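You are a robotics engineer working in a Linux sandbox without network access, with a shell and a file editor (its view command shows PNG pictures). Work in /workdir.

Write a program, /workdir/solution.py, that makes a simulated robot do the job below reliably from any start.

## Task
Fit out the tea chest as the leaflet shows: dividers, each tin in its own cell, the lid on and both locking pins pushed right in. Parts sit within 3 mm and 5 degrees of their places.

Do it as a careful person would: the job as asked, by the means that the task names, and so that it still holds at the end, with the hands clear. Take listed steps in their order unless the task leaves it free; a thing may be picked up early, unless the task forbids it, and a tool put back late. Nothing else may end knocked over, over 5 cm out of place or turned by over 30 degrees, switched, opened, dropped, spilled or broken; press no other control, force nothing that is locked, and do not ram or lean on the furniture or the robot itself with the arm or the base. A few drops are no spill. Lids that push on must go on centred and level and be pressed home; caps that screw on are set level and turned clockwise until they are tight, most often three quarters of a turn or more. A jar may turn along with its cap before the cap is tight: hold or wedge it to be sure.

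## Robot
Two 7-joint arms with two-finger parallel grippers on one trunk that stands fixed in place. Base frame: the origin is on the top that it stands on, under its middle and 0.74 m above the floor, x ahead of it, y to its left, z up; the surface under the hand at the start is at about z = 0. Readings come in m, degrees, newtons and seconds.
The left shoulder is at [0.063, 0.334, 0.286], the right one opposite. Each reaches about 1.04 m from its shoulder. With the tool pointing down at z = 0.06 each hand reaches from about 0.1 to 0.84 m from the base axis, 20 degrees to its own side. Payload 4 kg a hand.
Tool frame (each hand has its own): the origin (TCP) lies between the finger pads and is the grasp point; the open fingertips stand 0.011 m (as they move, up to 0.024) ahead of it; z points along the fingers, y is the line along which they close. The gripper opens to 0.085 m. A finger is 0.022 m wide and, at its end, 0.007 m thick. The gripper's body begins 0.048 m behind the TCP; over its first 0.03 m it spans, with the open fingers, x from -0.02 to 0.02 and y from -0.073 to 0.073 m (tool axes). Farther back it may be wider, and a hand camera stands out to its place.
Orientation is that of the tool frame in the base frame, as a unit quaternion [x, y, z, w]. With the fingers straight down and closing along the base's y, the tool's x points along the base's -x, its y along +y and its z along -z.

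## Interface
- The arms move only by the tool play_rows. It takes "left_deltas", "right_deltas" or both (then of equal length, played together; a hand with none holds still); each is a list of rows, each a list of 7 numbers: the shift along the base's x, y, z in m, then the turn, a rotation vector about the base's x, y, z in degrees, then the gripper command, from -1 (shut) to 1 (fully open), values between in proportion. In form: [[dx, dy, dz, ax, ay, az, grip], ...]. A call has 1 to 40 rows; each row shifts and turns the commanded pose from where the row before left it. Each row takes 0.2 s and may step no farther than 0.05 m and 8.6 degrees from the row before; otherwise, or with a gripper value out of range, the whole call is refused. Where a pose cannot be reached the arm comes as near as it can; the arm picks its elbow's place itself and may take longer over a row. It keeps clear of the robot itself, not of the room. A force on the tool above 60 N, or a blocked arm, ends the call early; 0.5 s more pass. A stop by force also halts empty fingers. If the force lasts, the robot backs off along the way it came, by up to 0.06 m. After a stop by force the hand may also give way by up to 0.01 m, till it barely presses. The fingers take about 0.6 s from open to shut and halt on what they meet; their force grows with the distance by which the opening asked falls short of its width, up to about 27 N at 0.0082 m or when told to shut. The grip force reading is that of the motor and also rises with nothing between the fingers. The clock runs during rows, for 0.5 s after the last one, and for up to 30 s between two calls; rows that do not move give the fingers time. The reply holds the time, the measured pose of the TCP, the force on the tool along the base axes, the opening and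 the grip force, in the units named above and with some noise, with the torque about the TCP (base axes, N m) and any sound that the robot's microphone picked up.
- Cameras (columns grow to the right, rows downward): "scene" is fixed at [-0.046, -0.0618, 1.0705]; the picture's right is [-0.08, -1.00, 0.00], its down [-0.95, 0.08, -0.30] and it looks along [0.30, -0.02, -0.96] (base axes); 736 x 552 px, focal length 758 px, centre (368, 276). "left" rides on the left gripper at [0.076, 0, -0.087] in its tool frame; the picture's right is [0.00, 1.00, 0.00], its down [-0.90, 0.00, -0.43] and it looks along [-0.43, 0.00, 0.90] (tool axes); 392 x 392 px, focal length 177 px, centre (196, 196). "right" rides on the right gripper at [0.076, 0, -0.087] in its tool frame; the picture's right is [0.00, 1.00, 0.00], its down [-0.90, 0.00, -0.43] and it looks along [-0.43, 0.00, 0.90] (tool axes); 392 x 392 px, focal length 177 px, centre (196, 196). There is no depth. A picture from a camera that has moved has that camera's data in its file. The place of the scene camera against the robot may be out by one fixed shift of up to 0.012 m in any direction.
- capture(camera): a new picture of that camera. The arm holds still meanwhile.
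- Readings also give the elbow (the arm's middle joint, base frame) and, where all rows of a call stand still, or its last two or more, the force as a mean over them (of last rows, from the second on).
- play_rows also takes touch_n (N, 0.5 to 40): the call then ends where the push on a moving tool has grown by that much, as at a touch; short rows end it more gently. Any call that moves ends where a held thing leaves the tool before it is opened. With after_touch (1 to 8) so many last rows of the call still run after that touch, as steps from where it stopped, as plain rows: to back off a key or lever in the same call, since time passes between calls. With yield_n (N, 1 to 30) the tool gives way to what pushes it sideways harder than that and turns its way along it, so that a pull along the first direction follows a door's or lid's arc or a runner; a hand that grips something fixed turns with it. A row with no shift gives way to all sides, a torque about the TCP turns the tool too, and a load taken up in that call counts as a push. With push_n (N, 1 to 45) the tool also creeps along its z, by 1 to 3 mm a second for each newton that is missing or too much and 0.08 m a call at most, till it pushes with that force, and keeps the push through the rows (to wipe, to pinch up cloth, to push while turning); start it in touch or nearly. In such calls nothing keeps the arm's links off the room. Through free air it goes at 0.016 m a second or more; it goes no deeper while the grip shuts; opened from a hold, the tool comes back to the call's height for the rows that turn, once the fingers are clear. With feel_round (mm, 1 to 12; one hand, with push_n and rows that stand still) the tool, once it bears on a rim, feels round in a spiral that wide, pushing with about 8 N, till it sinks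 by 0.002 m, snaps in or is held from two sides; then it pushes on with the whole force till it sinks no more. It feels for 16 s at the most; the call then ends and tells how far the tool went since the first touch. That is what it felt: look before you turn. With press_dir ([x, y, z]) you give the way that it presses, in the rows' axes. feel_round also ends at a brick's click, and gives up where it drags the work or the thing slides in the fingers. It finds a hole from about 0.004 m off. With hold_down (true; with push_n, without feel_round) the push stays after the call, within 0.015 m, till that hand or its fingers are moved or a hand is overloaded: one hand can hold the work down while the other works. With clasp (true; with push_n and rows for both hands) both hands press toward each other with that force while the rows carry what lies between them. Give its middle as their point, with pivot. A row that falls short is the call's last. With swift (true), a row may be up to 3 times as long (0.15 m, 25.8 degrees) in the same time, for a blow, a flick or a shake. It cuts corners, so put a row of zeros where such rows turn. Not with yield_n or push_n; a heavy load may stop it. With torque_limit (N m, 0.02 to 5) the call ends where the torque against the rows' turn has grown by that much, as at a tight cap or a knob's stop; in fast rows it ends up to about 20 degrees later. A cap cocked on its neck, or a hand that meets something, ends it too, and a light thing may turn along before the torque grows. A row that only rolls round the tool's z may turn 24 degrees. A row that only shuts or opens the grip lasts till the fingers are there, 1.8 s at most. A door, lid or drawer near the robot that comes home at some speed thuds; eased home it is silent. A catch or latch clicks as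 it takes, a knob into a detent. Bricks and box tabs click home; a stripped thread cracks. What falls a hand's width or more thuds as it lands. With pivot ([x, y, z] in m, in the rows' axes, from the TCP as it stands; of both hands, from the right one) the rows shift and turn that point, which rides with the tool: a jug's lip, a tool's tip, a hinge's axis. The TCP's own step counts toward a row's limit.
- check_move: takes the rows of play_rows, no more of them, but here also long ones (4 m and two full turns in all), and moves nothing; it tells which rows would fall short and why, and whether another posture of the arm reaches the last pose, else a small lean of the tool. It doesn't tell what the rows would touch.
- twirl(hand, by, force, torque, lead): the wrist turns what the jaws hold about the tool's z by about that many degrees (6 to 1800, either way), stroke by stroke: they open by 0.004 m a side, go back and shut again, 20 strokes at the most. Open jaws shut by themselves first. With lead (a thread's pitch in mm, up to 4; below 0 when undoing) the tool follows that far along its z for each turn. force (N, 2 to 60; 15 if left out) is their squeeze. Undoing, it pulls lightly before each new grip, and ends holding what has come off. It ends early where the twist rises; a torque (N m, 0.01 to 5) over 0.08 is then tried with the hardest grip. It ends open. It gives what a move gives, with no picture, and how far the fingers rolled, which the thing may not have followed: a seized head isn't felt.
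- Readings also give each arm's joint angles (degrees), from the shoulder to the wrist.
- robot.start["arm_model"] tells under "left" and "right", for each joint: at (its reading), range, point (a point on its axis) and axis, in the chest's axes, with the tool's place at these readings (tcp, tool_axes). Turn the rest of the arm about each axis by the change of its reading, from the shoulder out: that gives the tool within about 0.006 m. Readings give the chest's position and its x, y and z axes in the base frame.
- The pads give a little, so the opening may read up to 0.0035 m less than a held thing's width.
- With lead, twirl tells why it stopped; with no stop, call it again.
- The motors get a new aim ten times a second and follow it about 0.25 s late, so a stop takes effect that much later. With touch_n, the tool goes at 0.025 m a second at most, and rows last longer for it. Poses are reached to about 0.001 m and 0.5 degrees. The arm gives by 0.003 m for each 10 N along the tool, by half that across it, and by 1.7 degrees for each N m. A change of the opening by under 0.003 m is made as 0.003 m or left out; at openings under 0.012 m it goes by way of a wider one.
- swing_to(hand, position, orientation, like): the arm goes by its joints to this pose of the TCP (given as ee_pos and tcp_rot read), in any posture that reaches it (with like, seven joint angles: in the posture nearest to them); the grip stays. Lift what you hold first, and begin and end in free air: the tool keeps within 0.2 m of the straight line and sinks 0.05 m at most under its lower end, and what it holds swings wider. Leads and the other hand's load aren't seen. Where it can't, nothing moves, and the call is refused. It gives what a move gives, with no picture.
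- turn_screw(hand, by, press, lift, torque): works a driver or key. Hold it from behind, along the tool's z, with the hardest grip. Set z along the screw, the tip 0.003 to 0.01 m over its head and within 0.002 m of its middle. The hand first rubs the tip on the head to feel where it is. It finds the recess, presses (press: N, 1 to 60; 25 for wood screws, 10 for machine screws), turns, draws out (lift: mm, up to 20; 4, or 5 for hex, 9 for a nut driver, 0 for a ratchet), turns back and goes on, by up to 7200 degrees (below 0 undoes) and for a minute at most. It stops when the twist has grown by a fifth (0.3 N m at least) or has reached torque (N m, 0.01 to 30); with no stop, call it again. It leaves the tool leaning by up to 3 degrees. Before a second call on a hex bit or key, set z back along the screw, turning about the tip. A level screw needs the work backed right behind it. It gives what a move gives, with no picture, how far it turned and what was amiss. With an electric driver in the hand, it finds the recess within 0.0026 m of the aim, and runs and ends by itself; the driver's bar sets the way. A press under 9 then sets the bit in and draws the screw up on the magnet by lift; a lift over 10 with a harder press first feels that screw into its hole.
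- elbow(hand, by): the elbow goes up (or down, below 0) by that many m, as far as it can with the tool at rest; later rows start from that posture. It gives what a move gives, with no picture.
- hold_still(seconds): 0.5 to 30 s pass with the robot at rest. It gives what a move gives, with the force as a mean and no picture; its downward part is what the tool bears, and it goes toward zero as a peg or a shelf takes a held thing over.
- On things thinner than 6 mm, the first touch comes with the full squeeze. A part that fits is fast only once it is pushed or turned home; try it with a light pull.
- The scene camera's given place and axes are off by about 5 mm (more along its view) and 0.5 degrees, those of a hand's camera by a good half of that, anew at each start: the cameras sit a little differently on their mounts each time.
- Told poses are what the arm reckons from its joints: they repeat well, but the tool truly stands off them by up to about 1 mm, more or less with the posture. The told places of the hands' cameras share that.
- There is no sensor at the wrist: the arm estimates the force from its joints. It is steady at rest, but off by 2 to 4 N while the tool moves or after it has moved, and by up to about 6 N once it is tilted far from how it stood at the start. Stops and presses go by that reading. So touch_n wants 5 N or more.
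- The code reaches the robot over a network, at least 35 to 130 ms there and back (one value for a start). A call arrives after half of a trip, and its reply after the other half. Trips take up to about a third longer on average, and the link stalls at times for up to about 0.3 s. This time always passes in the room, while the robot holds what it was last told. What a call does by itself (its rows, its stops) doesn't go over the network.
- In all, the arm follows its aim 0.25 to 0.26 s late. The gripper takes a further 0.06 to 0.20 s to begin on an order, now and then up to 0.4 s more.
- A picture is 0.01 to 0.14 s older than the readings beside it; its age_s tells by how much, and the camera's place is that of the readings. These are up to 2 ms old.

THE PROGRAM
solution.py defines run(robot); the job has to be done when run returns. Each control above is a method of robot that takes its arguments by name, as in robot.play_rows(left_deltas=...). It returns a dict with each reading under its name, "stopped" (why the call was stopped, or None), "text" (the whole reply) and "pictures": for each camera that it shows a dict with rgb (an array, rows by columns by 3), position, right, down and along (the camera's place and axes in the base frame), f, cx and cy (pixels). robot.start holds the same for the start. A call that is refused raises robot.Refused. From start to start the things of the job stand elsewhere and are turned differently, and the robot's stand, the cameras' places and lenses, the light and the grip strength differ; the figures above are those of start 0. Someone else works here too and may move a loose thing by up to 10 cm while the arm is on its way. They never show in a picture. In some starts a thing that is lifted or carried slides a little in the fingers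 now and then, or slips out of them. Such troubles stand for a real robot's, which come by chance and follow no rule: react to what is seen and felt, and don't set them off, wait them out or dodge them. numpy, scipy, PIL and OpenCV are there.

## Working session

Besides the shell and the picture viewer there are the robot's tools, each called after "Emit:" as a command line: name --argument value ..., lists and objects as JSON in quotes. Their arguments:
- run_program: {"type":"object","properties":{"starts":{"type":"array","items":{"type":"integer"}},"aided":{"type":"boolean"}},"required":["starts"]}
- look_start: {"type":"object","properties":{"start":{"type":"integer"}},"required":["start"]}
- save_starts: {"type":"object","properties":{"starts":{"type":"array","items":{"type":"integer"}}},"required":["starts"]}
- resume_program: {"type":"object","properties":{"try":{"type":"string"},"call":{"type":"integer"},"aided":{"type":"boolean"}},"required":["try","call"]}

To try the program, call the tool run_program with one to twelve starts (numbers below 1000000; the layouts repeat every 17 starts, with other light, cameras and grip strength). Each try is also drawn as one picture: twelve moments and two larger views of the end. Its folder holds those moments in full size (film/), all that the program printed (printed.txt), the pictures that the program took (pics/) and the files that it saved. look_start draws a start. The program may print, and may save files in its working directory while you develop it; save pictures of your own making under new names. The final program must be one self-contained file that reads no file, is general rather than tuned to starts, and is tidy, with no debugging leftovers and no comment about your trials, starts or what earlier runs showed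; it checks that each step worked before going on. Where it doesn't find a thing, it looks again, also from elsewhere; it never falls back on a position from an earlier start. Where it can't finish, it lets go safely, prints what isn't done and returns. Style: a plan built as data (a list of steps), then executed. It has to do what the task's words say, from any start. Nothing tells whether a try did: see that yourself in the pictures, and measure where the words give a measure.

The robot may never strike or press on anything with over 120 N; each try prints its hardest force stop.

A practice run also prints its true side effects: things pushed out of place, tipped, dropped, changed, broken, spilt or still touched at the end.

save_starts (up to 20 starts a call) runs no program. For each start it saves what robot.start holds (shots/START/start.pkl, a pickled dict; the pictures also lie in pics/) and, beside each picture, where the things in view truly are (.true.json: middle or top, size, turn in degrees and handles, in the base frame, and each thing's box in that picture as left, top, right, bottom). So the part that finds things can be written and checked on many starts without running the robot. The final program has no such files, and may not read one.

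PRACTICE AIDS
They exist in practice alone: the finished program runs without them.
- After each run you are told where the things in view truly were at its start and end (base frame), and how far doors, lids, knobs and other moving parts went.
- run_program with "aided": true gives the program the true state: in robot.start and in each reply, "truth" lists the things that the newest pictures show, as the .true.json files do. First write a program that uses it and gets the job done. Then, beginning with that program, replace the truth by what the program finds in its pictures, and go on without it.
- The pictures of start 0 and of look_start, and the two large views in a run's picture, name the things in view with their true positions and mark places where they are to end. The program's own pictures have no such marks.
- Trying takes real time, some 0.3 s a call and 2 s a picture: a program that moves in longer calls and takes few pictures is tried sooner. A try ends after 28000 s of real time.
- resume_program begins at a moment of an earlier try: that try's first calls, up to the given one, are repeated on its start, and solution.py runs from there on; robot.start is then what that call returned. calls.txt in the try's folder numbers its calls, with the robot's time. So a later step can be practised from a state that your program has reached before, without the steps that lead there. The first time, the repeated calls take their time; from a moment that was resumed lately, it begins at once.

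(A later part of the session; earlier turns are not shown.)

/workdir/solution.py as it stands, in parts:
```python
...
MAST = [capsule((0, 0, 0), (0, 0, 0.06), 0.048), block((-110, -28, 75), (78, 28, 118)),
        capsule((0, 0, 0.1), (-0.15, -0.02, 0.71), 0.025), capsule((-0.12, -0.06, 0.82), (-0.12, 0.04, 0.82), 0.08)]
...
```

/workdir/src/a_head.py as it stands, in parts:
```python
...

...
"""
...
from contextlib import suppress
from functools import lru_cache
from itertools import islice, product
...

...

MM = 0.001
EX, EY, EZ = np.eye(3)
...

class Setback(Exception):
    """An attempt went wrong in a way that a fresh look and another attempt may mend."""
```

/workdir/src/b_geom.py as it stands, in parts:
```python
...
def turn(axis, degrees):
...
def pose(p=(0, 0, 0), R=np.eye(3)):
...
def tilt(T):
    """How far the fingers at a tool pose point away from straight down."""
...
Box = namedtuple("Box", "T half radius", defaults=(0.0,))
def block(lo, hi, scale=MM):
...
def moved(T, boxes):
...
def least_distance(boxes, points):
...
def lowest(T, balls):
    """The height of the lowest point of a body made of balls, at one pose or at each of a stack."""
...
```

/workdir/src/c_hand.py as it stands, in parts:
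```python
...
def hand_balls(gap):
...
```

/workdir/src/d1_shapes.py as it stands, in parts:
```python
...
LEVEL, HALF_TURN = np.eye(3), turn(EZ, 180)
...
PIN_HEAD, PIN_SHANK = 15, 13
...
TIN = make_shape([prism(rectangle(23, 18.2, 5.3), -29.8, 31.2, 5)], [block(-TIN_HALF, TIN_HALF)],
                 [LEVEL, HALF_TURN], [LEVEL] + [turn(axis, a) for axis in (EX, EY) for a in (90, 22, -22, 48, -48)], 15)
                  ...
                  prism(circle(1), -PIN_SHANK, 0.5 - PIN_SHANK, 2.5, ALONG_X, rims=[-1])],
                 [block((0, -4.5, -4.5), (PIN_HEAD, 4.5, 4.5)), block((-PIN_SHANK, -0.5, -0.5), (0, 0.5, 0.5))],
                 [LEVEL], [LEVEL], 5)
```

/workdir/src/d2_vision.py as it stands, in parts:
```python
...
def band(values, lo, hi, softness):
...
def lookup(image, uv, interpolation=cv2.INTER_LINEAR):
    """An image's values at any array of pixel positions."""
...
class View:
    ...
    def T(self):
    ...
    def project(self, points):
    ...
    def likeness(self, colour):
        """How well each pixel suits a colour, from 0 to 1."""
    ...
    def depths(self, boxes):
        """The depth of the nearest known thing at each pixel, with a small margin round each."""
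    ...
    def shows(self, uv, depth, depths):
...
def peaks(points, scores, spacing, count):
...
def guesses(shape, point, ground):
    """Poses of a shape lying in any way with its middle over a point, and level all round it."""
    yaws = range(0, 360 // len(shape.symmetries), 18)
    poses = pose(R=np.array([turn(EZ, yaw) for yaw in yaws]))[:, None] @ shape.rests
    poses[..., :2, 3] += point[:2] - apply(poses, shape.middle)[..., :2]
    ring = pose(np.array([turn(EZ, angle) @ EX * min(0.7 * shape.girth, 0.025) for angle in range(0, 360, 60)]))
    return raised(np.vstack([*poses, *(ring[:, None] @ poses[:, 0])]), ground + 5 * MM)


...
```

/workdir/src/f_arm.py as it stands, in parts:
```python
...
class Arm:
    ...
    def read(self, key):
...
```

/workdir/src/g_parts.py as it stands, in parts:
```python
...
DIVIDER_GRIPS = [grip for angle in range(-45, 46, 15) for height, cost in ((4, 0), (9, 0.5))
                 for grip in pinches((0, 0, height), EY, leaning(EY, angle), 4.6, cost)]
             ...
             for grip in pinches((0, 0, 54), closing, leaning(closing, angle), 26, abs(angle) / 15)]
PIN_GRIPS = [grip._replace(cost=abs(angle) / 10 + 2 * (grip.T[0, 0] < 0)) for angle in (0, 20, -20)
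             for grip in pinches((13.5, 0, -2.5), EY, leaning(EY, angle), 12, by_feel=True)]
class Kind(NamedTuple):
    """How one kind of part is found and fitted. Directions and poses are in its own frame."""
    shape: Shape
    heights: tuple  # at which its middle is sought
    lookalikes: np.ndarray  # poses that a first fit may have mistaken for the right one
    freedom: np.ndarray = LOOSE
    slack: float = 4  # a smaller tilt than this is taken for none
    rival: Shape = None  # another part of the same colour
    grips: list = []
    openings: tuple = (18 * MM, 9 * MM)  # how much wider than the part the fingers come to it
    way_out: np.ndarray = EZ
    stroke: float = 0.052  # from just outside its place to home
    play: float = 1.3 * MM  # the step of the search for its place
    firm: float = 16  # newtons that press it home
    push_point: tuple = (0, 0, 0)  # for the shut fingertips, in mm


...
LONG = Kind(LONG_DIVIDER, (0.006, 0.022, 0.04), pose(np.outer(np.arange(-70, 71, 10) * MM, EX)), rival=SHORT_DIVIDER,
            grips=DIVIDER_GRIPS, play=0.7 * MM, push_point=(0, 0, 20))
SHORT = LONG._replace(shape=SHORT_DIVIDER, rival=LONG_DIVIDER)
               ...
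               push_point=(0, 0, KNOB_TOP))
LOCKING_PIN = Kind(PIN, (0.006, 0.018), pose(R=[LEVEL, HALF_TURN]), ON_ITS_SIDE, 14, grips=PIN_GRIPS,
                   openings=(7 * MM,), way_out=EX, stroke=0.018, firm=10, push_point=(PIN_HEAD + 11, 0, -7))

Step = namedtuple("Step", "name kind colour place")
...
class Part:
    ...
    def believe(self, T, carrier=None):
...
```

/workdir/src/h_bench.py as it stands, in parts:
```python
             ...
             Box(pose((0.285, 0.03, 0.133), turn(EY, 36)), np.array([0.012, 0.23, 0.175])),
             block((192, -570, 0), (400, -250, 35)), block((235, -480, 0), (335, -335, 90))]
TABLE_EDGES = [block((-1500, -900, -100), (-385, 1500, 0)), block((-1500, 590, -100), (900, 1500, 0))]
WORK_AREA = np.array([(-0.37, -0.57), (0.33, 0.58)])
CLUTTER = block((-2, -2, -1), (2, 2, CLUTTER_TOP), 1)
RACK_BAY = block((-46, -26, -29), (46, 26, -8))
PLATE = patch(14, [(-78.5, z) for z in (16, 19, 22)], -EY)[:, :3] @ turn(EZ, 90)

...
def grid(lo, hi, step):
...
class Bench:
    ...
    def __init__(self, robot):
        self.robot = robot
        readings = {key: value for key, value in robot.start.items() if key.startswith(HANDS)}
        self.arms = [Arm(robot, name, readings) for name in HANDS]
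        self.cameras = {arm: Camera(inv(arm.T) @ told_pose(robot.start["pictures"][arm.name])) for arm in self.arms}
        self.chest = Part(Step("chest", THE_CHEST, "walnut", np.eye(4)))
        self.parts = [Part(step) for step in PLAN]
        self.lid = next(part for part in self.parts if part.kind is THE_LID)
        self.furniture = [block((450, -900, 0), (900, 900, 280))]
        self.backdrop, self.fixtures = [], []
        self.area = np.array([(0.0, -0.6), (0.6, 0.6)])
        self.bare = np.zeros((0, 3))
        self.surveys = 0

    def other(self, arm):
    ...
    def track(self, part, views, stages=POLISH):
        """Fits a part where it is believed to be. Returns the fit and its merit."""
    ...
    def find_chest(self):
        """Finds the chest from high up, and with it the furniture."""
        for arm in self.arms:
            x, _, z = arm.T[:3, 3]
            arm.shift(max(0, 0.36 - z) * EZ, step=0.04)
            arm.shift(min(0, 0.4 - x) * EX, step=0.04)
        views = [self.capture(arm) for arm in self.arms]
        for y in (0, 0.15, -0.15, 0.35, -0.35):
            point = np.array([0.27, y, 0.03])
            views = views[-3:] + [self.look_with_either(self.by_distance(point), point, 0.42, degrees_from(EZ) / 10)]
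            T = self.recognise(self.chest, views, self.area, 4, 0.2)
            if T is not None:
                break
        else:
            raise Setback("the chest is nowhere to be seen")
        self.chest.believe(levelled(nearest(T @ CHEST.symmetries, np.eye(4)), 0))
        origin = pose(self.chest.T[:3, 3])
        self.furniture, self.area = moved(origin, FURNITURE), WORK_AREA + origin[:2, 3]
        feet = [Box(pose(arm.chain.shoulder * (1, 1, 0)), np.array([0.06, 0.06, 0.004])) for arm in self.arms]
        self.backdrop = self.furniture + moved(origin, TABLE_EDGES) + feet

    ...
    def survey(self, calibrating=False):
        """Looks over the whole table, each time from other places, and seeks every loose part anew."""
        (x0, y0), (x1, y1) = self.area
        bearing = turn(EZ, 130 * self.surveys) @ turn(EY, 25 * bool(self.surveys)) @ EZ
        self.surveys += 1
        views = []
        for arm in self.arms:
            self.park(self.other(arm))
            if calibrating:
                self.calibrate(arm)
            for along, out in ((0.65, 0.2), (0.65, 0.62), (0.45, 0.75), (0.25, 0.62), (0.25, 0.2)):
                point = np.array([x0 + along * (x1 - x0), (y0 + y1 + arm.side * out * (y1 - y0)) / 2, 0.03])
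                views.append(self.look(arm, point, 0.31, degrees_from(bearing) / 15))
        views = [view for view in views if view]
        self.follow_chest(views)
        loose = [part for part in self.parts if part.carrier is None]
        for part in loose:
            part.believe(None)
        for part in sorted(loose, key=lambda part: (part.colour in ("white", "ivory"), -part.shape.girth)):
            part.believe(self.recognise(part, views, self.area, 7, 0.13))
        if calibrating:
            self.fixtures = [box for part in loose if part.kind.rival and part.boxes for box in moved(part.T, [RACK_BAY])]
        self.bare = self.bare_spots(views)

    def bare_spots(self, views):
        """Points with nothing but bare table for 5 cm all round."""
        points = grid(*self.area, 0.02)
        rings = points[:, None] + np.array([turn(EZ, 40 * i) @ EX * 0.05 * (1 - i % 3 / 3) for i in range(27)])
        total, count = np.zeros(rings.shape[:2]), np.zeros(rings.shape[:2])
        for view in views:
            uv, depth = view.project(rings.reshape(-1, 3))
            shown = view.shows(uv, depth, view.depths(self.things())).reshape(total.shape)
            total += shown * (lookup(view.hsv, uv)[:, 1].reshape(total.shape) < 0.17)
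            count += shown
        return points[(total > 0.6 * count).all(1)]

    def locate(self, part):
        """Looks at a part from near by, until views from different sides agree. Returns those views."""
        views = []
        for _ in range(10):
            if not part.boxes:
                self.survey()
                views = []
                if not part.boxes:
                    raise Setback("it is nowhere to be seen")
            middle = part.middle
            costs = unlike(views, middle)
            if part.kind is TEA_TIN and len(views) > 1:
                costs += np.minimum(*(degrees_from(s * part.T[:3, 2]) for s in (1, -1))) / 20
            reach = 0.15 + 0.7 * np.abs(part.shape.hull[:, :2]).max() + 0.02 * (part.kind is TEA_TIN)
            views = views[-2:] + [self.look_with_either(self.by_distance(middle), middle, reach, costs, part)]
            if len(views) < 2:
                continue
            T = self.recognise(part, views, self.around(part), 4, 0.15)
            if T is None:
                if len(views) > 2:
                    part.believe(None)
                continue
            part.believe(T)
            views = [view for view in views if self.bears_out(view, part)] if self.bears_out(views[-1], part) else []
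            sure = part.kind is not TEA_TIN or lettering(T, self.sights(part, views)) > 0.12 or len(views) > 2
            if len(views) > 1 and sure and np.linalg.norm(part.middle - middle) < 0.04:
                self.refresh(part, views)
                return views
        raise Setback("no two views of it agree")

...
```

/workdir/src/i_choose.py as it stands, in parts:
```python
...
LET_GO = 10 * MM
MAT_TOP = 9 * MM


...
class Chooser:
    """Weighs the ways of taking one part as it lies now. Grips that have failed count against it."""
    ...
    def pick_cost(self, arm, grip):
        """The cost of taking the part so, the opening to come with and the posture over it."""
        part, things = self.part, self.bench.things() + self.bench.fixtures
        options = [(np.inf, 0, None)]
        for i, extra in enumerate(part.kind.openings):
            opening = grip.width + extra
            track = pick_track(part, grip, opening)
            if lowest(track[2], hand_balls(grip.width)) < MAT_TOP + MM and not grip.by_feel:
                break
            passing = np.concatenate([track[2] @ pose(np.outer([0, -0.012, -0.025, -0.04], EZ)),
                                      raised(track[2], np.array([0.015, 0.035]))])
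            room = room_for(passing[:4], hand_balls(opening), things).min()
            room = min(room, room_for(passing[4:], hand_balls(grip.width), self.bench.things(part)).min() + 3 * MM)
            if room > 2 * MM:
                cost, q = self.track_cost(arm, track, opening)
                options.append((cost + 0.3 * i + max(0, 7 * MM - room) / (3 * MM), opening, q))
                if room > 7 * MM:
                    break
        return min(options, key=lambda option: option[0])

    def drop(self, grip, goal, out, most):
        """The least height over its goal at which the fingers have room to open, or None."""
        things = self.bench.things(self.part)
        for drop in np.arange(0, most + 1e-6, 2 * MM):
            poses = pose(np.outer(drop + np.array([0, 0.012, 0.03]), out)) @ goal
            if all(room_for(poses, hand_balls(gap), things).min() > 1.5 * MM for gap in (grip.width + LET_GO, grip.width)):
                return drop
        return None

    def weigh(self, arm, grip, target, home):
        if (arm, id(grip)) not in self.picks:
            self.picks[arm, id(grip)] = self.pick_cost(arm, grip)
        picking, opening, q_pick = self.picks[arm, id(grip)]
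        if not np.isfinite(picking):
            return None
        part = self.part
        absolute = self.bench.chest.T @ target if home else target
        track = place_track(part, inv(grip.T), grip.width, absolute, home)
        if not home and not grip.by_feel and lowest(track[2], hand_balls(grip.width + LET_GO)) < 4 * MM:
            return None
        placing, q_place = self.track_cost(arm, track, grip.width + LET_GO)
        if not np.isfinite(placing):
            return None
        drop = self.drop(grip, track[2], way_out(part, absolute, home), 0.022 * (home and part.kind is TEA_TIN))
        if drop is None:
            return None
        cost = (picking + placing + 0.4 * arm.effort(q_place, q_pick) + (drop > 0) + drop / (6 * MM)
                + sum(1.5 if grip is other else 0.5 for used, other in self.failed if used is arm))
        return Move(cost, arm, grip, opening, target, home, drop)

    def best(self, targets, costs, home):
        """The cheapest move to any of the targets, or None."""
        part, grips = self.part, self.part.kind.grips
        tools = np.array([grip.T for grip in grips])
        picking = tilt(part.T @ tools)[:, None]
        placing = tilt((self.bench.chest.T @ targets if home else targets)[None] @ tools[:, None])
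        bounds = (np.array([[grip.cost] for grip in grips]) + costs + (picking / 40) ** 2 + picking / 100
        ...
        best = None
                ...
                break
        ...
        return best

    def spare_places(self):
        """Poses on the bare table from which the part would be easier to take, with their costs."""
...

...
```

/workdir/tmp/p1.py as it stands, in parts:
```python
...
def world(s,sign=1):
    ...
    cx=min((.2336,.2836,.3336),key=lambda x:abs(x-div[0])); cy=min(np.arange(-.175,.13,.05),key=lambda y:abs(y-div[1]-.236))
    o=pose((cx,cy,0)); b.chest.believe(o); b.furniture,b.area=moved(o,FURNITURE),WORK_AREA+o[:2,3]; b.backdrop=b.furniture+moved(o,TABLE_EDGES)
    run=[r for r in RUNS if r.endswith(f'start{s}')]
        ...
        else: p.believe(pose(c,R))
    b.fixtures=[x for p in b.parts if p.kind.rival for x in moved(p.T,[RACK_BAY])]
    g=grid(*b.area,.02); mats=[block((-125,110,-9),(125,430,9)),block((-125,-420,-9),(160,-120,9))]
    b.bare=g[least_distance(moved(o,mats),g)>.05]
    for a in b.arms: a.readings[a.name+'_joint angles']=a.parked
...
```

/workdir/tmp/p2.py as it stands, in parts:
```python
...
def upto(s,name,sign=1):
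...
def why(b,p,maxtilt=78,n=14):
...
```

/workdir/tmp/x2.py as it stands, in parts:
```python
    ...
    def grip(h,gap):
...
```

```bash
cd /workdir && python3 - <<'EOF'
p='src/h_bench.py'; s=open(p).read()
s=s.replace('''             block((192, -570, 0), (400, -250, 35)), block((235, -480, 0), (335, -335, 90))]
TABLE_EDGES = [block((-1500, -900, -100), (-385, 1500, 0)), block((-1500, 590, -100), (900, 1500, 0))]''','''             block((215, -570, 0), (400, -250, 32)), block((240, -480, 0), (335, -335, 90))]
# Where nothing is sought or put down: round the cruet stand and off the table's edges.
OUT_OF_BOUNDS = [block((192, -570, 0), (400, -250, 30)),
                 block((-1500, -900, -100), (-385, 1500, 0)), block((-1500, 590, -100), (900, 1500, 0))]''')
s=s.replace('moved(origin, TABLE_EDGES)','moved(origin, OUT_OF_BOUNDS)')
s=s.replace('''RACK_BAY = block((-46, -26, -29), (46, 26, -8))
''','''MAT_TOP = 9 * MM
''')
s=s.replace('''[box for part in loose if part.kind.rival and part.boxes for box in moved(part.T, [RACK_BAY])]''','''[box for part in loose if part.boxes for box in moved(part.T, part.kind.holder)]''')
old=s[s.index('    def bare_spots'):s.index('    def locate(')]
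new='''    def flat_spots(self, views):
        """Points with nothing but table, or nothing but mat, for some way round."""
        spots = []
        ring = np.array([turn(EZ, 40 * i) @ EX * 0.048 * (1 - i % 3 / 3) for i in range(27)])
        for height in (0, MAT_TOP):
            points = grid(*self.area, 0.015) + height * EZ
            total, count = np.zeros((2, len(points), len(ring)))
            for view in views:
                uv, depth = view.project(points[:, None] + ring)
                shown = view.shows(uv, depth, view.depths(self.things()))
                suits = view.likeness("mat") if height else band(view.hsv[..., 1], -1, 0.17, 0.04)
                total, count = total + shown * lookup(suits, uv), count + shown
            spots.append(points[(total >= 0.55 * count).all(1) & ((count > 0).mean(1) > 0.7)])
        return np.vstack(spots)

'''
s=s.replace(old,new).replace('self.bare = self.bare_spots(views)','self.flat = self.flat_spots(views)').replace('self.bare =','self.flat =')
open(p,'w').write(s)

p='src/g_parts.py'; s=open(p).read()
s=s.replace('''    grips: list = []
''','''    holder: list = []  # the rack or cradle that it comes in
    grips: list = []
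''')
s=s.replace('''            grips=DIVIDER_GRIPS, play''','''            holder=[block((-46, -26, -29), (46, 26, -8))], grips=DIVIDER_GRIPS, play''')
s=s.replace('''ON_ITS_SIDE, 14, grips=PIN_GRIPS,
                   openings''','''ON_ITS_SIDE, 14,
                   holder=[block((2, -12, -19), (13, 12, -7))], grips=PIN_GRIPS,
                   openings''')
s=s.replace('abs(angle) / 10 + 2 *','abs(angle) / 5 + 2 *')
open(p,'w').write(s)

p='src/i_choose.py'; s=open(p).read()
s=s.replace('MAT_TOP = 9 * MM\n','')
s=s.replace('.min() > 1.5 * MM for gap','.min() > MM for gap')
s=s.replace('lowest(track[2], hand_balls(grip.width + LET_GO)) < 4 * MM','lowest(track[2], hand_balls(grip.width)) < MAT_TOP + MM')
old=s[s.index('    def spare_places'):]
new='''    def spare_places(self, rests):
        """Poses on free flat spots, with costs that tell how hard it would be to take the part from there."""
        bench, part = self.bench, self.part
        room = least_distance(bench.things(part) + bench.fixtures + bench.backdrop + MAST, bench.flat + 0.02 * EZ)
        room -= np.abs(part.shape.hull[:, :2]).max()
        reach = np.array([np.linalg.norm((bench.flat - arm.chain.shoulder)[:, :2], axis=1) for arm in bench.arms])
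        scores = 2 + 15 * np.minimum(room, 0.05) - 3 * np.abs(np.clip(reach, 0.34, 0.65) - reach).sum(0)
        spots = peaks(bench.flat, np.where(room > 0.012, scores, 0), 0.08, 5)
        places = [pose(spot, turn(EZ, yaw)) @ rest for spot in spots for yaw in range(0, 360, 45) for rest in rests]
        return np.reshape(places, (-1, 4, 4)), np.array([self.regrip_cost(T) for T in places])

    def regrip_cost(self, T):
        """The cost of taking the part from a pose, by a grip from which it can then be set upright."""
        part = copy(self.part)
        part.believe(T)
        later = Chooser(self.bench, part, [])
        grips = sorted(part.kind.grips, key=lambda grip: grip.cost)
        tools = np.array([grip.T for grip in grips])
        worst = np.maximum(tilt(T @ tools), tilt(tools))
        return min(later.pick_cost(arm, grips[i])[0] for i in np.flatnonzero(worst < worst.min() + 1)[:2]
                   for arm in self.bench.arms)

    def choose(self):
        """Straight into the chest if that is sound; else first onto the table, upright if it can be."""
        shape = self.part.shape
        targets = self.part.place @ shape.symmetries
        direct = self.best(targets, np.zeros(len(targets)), True)
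        if direct and direct.cost < 9:
            return direct
        aside = self.best(*self.spare_places(shape.rests[:1]), False)
        if direct and not (aside and aside.cost + 2 < direct.cost):
            return direct
        aside = aside or self.best(*self.spare_places([rest for rest in shape.rests if abs(rest[2, 2]) < 0.01]), False)
        if not aside:
            raise Setback("no grip reaches it")
        return aside
'''
s=s.replace(old,new)
s=s.replace('part, things = self.part, self.bench.things() + self.bench.fixtures\n','''part = self.part
        others = self.bench.things(*[other for other in self.bench.parts if other.name == part.name])
        things = others + part.boxes + self.bench.fixtures
''').replace('hand_balls(grip.width), self.bench.things(part)).min() + 3 * MM','hand_balls(grip.width), others).min() + 3 * MM')
s=s.replace('''        part, grips = self.part, self.part.kind.grips
        tools''','''        part, grips = self.part, self.part.kind.grips
        tools''')
open(p,'w').write(s)
p='src/a_head.py'; s=open(p).read(); s=s.replace('from functools','from copy import copy\nfrom functools'); open(p,'w').write(s)

p='tmp/p1.py'; s=open(p).read()
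s=s.replace('TABLE_EDGES','OUT_OF_BOUNDS').replace("if p.kind.rival for x in moved(p.T,[RACK_BAY])]","if p.boxes for x in moved(p.T,p.kind.holder)]")
s=s.replace("b.bare=g[least_distance(moved(o,mats),g)>.05]","g=g[g[:,0]<cx+.14]; d=least_distance(moved(o,[Box(m.T,m.half+[0,0,1]) for m in mats]),g); b.flat=np.r_[g[d>.048],g[d<-.048]+.009*EZ]; b.flat=b.flat[least_distance(b.things(),b.flat)>.01]")
open(p,'w').write(s)
EOF
python3 tmp/p1.py 1 0 2 4 5 8 13 15 | cut -c1-330; python3 tmp/p1.py -1 0 2 6 8 12 13 15| cut -c1-330
```

```text
0 10s map:L15/15 map:L15/15 map:L15/15 map:R0/0 red:R0/0 yel:R0/0 blu:L30/60(5)>L0/0 gre:R0/0 ora:R0/0 bla:R30/30>R0/0d10 pur:L0/0 pin:L0/0 whi:R15/15d14(5) wal:R0/0 ivo:R0/0 ivo:R0/0>L0/0
2 12s map:L0/0 map:L0/0 map:R0/0 map:R0/0 red:R0/0>L45/45>R0/0 yel:R12/15 blu:R0/0 gre:R15/15 ora:R15/15 bla:L11/15d14(5) pur:L0/0 pin:L0/0 whi:L0/0d12(5) wal:L0/0 ivo:R0/0 ivo:R0/0
4 8s map:L0/0 map:L0/0 map:L0/0 map:L0/0 red:R0/0 yel:L15/15 blu:R0/0 gre:R0/0 ora:R19/15 bla:L19/30>R0/0d12 pur:R0/0d12(5) pin:L0/0 whi:R15/15d14(6) wal:R0/0 ivo:R0/0 ivo:L0/0
5 5s map:R0/0 map:R0/0 map:R0/0 map:R0/0 red:L0/0 yel:L0/0 blu:L0/0 gre:L15/15 ora:L30/30d16(9) bla:L0/0d12 pur:L19/0 pin:L0/0 whi:L30/30d16(8) wal:L0/0 ivo:R0/0 ivo:R0/0
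8 9s map:L30/30(6) map:L0/0 map:L0/0 map:L0/0 red:R0/0 yel:R15/15 blu:R0/0 gre:R0/0 ora:R30/60(7)>R0/0 bla:R30/30d16(9) pur:L3/45>R0/0 pin:L24/15 whi:R15/15d14(6) wal:R0/0 ivo:R0/0 ivo:R0/0>L0/0
13 9s map:L0/0 map:L0/0 map:R0/0 map:R0/0 red:R0/0 yel:R0/0 blu:R0/0 gre:R15/75(6)>R0/0 ora:R15/15 bla:L0/0d12 pur:R30/60(5)>R0/0 pin:R0/0 whi:L15/15d14(5) wal:L0/0 ivo:R0/0 ivo:R0/0
15 10s map:L15/15 map:L15/15 map:L15/15 map:R0/0 red:R30/60(6)>L0/0 yel:R0/0 blu:L0/0 gre:R15/75(5)>R0/0 ora:R0/0 bla:R45/45>R0/0d10 pur:L0/0 pin:L0/0 whi:R15/15d14(5) wal:R0/0 ivo:R0/0 ivo:R0/0>L0/0
0 10s map:L15/15 map:L15/15 map:L15/15 map:R0/0 red:R0/0 yel:R0/0 blu:R15/75(6)>L0/0 gre:R0/0 ora:R0/0 bla:R30/30>R0/0d10 pur:L0/0 pin:L0/0 whi:R15/15d14(5) wal:R0/0 ivo:R0/0 ivo:R0/0>L0/0
2 8s map:L0/0 map:L0/0 map:R0/0 map:R0/0 red:L45/45>L0/0 yel:R12/15 blu:R0/0 gre:R15/15 ora:R15/15 bla:L11/15d14(5) pur:L0/0 pin:L0/0 whi:L0/0d12(5) wal:L0/0 ivo:R0/0 ivo:R0/0
6 9s map:L0/0 map:R0/0 map:R0/0 map:R0/0 red:R3/15 yel:L0/0 blu:R0/0 gre:FAIL ora:R36/30d4(8) bla:L0/0d12 pur:L15/15 pin:L0/0 whi:L0/0d12(5) wal:L0/0 ivo:R0/0 ivo:L0/0
8 9s map:L30/30(6) map:L0/0 map:L0/0 map:L0/0 red:R0/0 yel:R15/15 blu:R0/0 gre:R0/0 ora:R45/45(5)>R0/0 bla:R30/30d16(9) pur:L3/45>R0/0 pin:L24/15 whi:R15/15d14(6) wal:R0/0 ivo:R0/0 ivo:R0/0>L0/0
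12 5s map:L15/15 map:R0/0 map:R0/0 map:R0/0 red:R0/0 yel:R0/0 blu:R0/0 gre:L15/0 ora:R0/0 bla:R30/30d16(9) pur:L0/0 pin:L0/0 whi:FAIL wal:L0/0 ivo:R0/0 ivo:R0/0
13 9s map:L0/0 map:L0/0 map:R0/0 map:R0/0 red:R0/0 yel:R0/0 blu:R0/0 gre:L45/45>R0/0 ora:R15/15 bla:L0/0d12 pur:L30/60(6)>R0/0 pin:R0/0 whi:L15/15d14(5) wal:L0/0 ivo:R0/0 ivo:R0/0
15 11s map:L15/15 map:L15/15 map:L15/15 map:R0/0 red:FAIL yel:R0/0 blu:L0/0 gre:L45/45>L0/0 ora:R0/0 bla:R45/45>R0/0d10 pur:L0/0 pin:L0/0 whi:R15/15d14(5) wal:R0/0 ivo:R0/0 ivo:R0/0>L0/0
```

```bash
cd /workdir && python3 - <<'EOF'
p='src/d1_shapes.py'; s=open(p).read()
s=s.replace('''block((-PIN_SHANK, -0.5, -0.5), (0, 0.5, 0.5))],
                 [LEVEL], [LEVEL], 5)''','''block((-PIN_SHANK, -0.5, -0.5), (0, 0.5, 0.5))],
                 [turn(EX, roll) for roll in range(-30, 31, 10)], [LEVEL], 5)''')
open(p,'w').write(s)
p='src/d2_vision.py'; s=open(p).read()
s=s.replace('''    yaws = range(0, 360 // len(shape.symmetries), 18)
    poses = pose(R=np.array([turn(EZ, yaw) for yaw in yaws]))[:, None] @ shape.rests''','''    poses = pose(R=[turn(EZ, yaw) for yaw in range(0, 180, 18)])[:, None] @ shape.rests''')
open(p,'w').write(s)
EOF
cat > tmp/p3.py <<'EOF'
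from p2 import *
for s,n in ((6,'green tin'),(12,'white tin'),(15,'red tin')):
    b,p=upto(s,n,-1); why(b,p,n=4); c=Chooser(b,p,[]); T,k=c.spare_places([r for r in TIN.rests if abs(r[2,2])<.01]); print(len(T),np.isfinite(k).sum(),np.unique(np.round(T[:,:2,3]*100),axis=0).tolist())
EOF
python3 tmp/p3.py; python3 tmp/p1.py 1 0 4 8 9 | cut -c1-330
```

```text
green tin [167. 291.  19.] y109.0 t90.0 ok 17 of 172
   ++++ right 0 19 4.5 11.5
   ++++ right 15 16 4.5 7.6
   ++++ right 15 16 4.5 17.9
   ++++ right 15 16 4.5 28.9
80 26 [[-3.0, -12.0], [9.0, -8.0], [13.0, 6.0], [39.0, -34.0], [39.0, -24.0]]
white tin [196. 283.  19.] y46.0 t90.0 ok 35 of 172
   ++++ right 0 19 4.5 13.9
   ++++ right 0 19 4.5 24.7
   ++++ right 0 19 4.5 36.2
   ++++ right 0 19 4.5 40.0
80 29 [[8.0, 10.0], [14.0, -0.0], [16.0, -8.0], [26.0, -0.0], [40.0, 34.0]]
red tin [ 448. -590.   19.] y-144.0 t90.0 ok 16 of 172
   ++++ right 0 19 4.5 8.7
   ++++ right 0 19 4.5 8.7
   ++++ right 0 19 4.5 15.7
   ++++ right 0 19 4.5 15.7
80 30 [[-3.0, -11.0], [-3.0, 13.0], [5.0, -11.0], [11.0, -5.0], [39.0, 37.0]]
0 9s map:L15/15 map:L15/15 map:L15/15 map:R0/0 red:R0/0 yel:R0/0 blu:L30/60(5)>L0/0 gre:R0/0 ora:R0/0 bla:R30/30>R0/0d10 pur:L0/0 pin:L0/0 whi:R15/15d14(5) wal:R0/0 ivo:R0/0 ivo:R20/22(7)
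4 8s map:L0/0 map:L0/0 map:L0/0 map:L0/0 red:R0/0 yel:L15/15 blu:R0/0 gre:R0/0 ora:R19/15 bla:L19/30>R0/0d12 pur:R0/0d12(5) pin:L0/0 whi:R15/15d14(6) wal:R0/0 ivo:R0/0 ivo:L0/0
8 7s map:L30/30(6) map:L0/0 map:L0/0 map:L0/0 red:R0/0 yel:R15/15 blu:R0/0 gre:R0/0 ora:R30/60(7)>R0/0 bla:R30/30d16(9) pur:L3/45>R0/0 pin:L24/15 whi:R15/15d14(6) wal:R0/0 ivo:R0/0 ivo:R20/28(8)
9 3s map:L0/0 map:L0/0 map:L0/0 map:L0/0 red:R0/0 yel:L0/0 blu:R17/0 gre:R0/0 ora:R15/15 bla:L15/15d14(6) pur:R0/0 pin:R0/0 white tin? wal:L0/0 ivo:R0/0 ivo:L0/0
```

```bash
cd /workdir; wc -l src/*.py; ls tmp runs
```

```text
   25 src/a_head.py
  145 src/b_geom.py
   57 src/c_hand.py
  125 src/d1_shapes.py
  321 src/d2_vision.py
   83 src/e_kin.py
  206 src/f_arm.py
  112 src/g_parts.py
  344 src/h_bench.py
  161 src/i_choose.py
  253 src/j_fit.py
 1832 total
runs:
002_start0
003_start0
004_start0
005_start1
005_start10
005_start13
005_start16
005_start2
005_start4
005_start6
005_start8
006_start0
007_start0
008_start0
009_start0

tmp:
a.png
b.png
c.png
cal.pkl
col.py
fit0.py
fit1.py
fit2.py
fit3.py
geo.py
leaf.py
m0.png
m12.png
m16.png
m4.png
m8.png
mont.py
o_004_start0.png
o_005_start1.png
o_005_start10.png
o_005_start13.png
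o_005_start16.png
o_005_start2.png
o_005_start4.png
o_005_start6.png
o_005_start8.png
p1.py
p2.py
p3.py
rec.py
sheet.py
t1.py
t10.py
t11.py
t12.py
t2.py
t3.py
t4.py
t5.py
t6.py
t7.py
t8.py
t9.py
tab.py
vlib.py
x1.py
x2.py
x3.py
x4.py
x5.py
xlib.py
```

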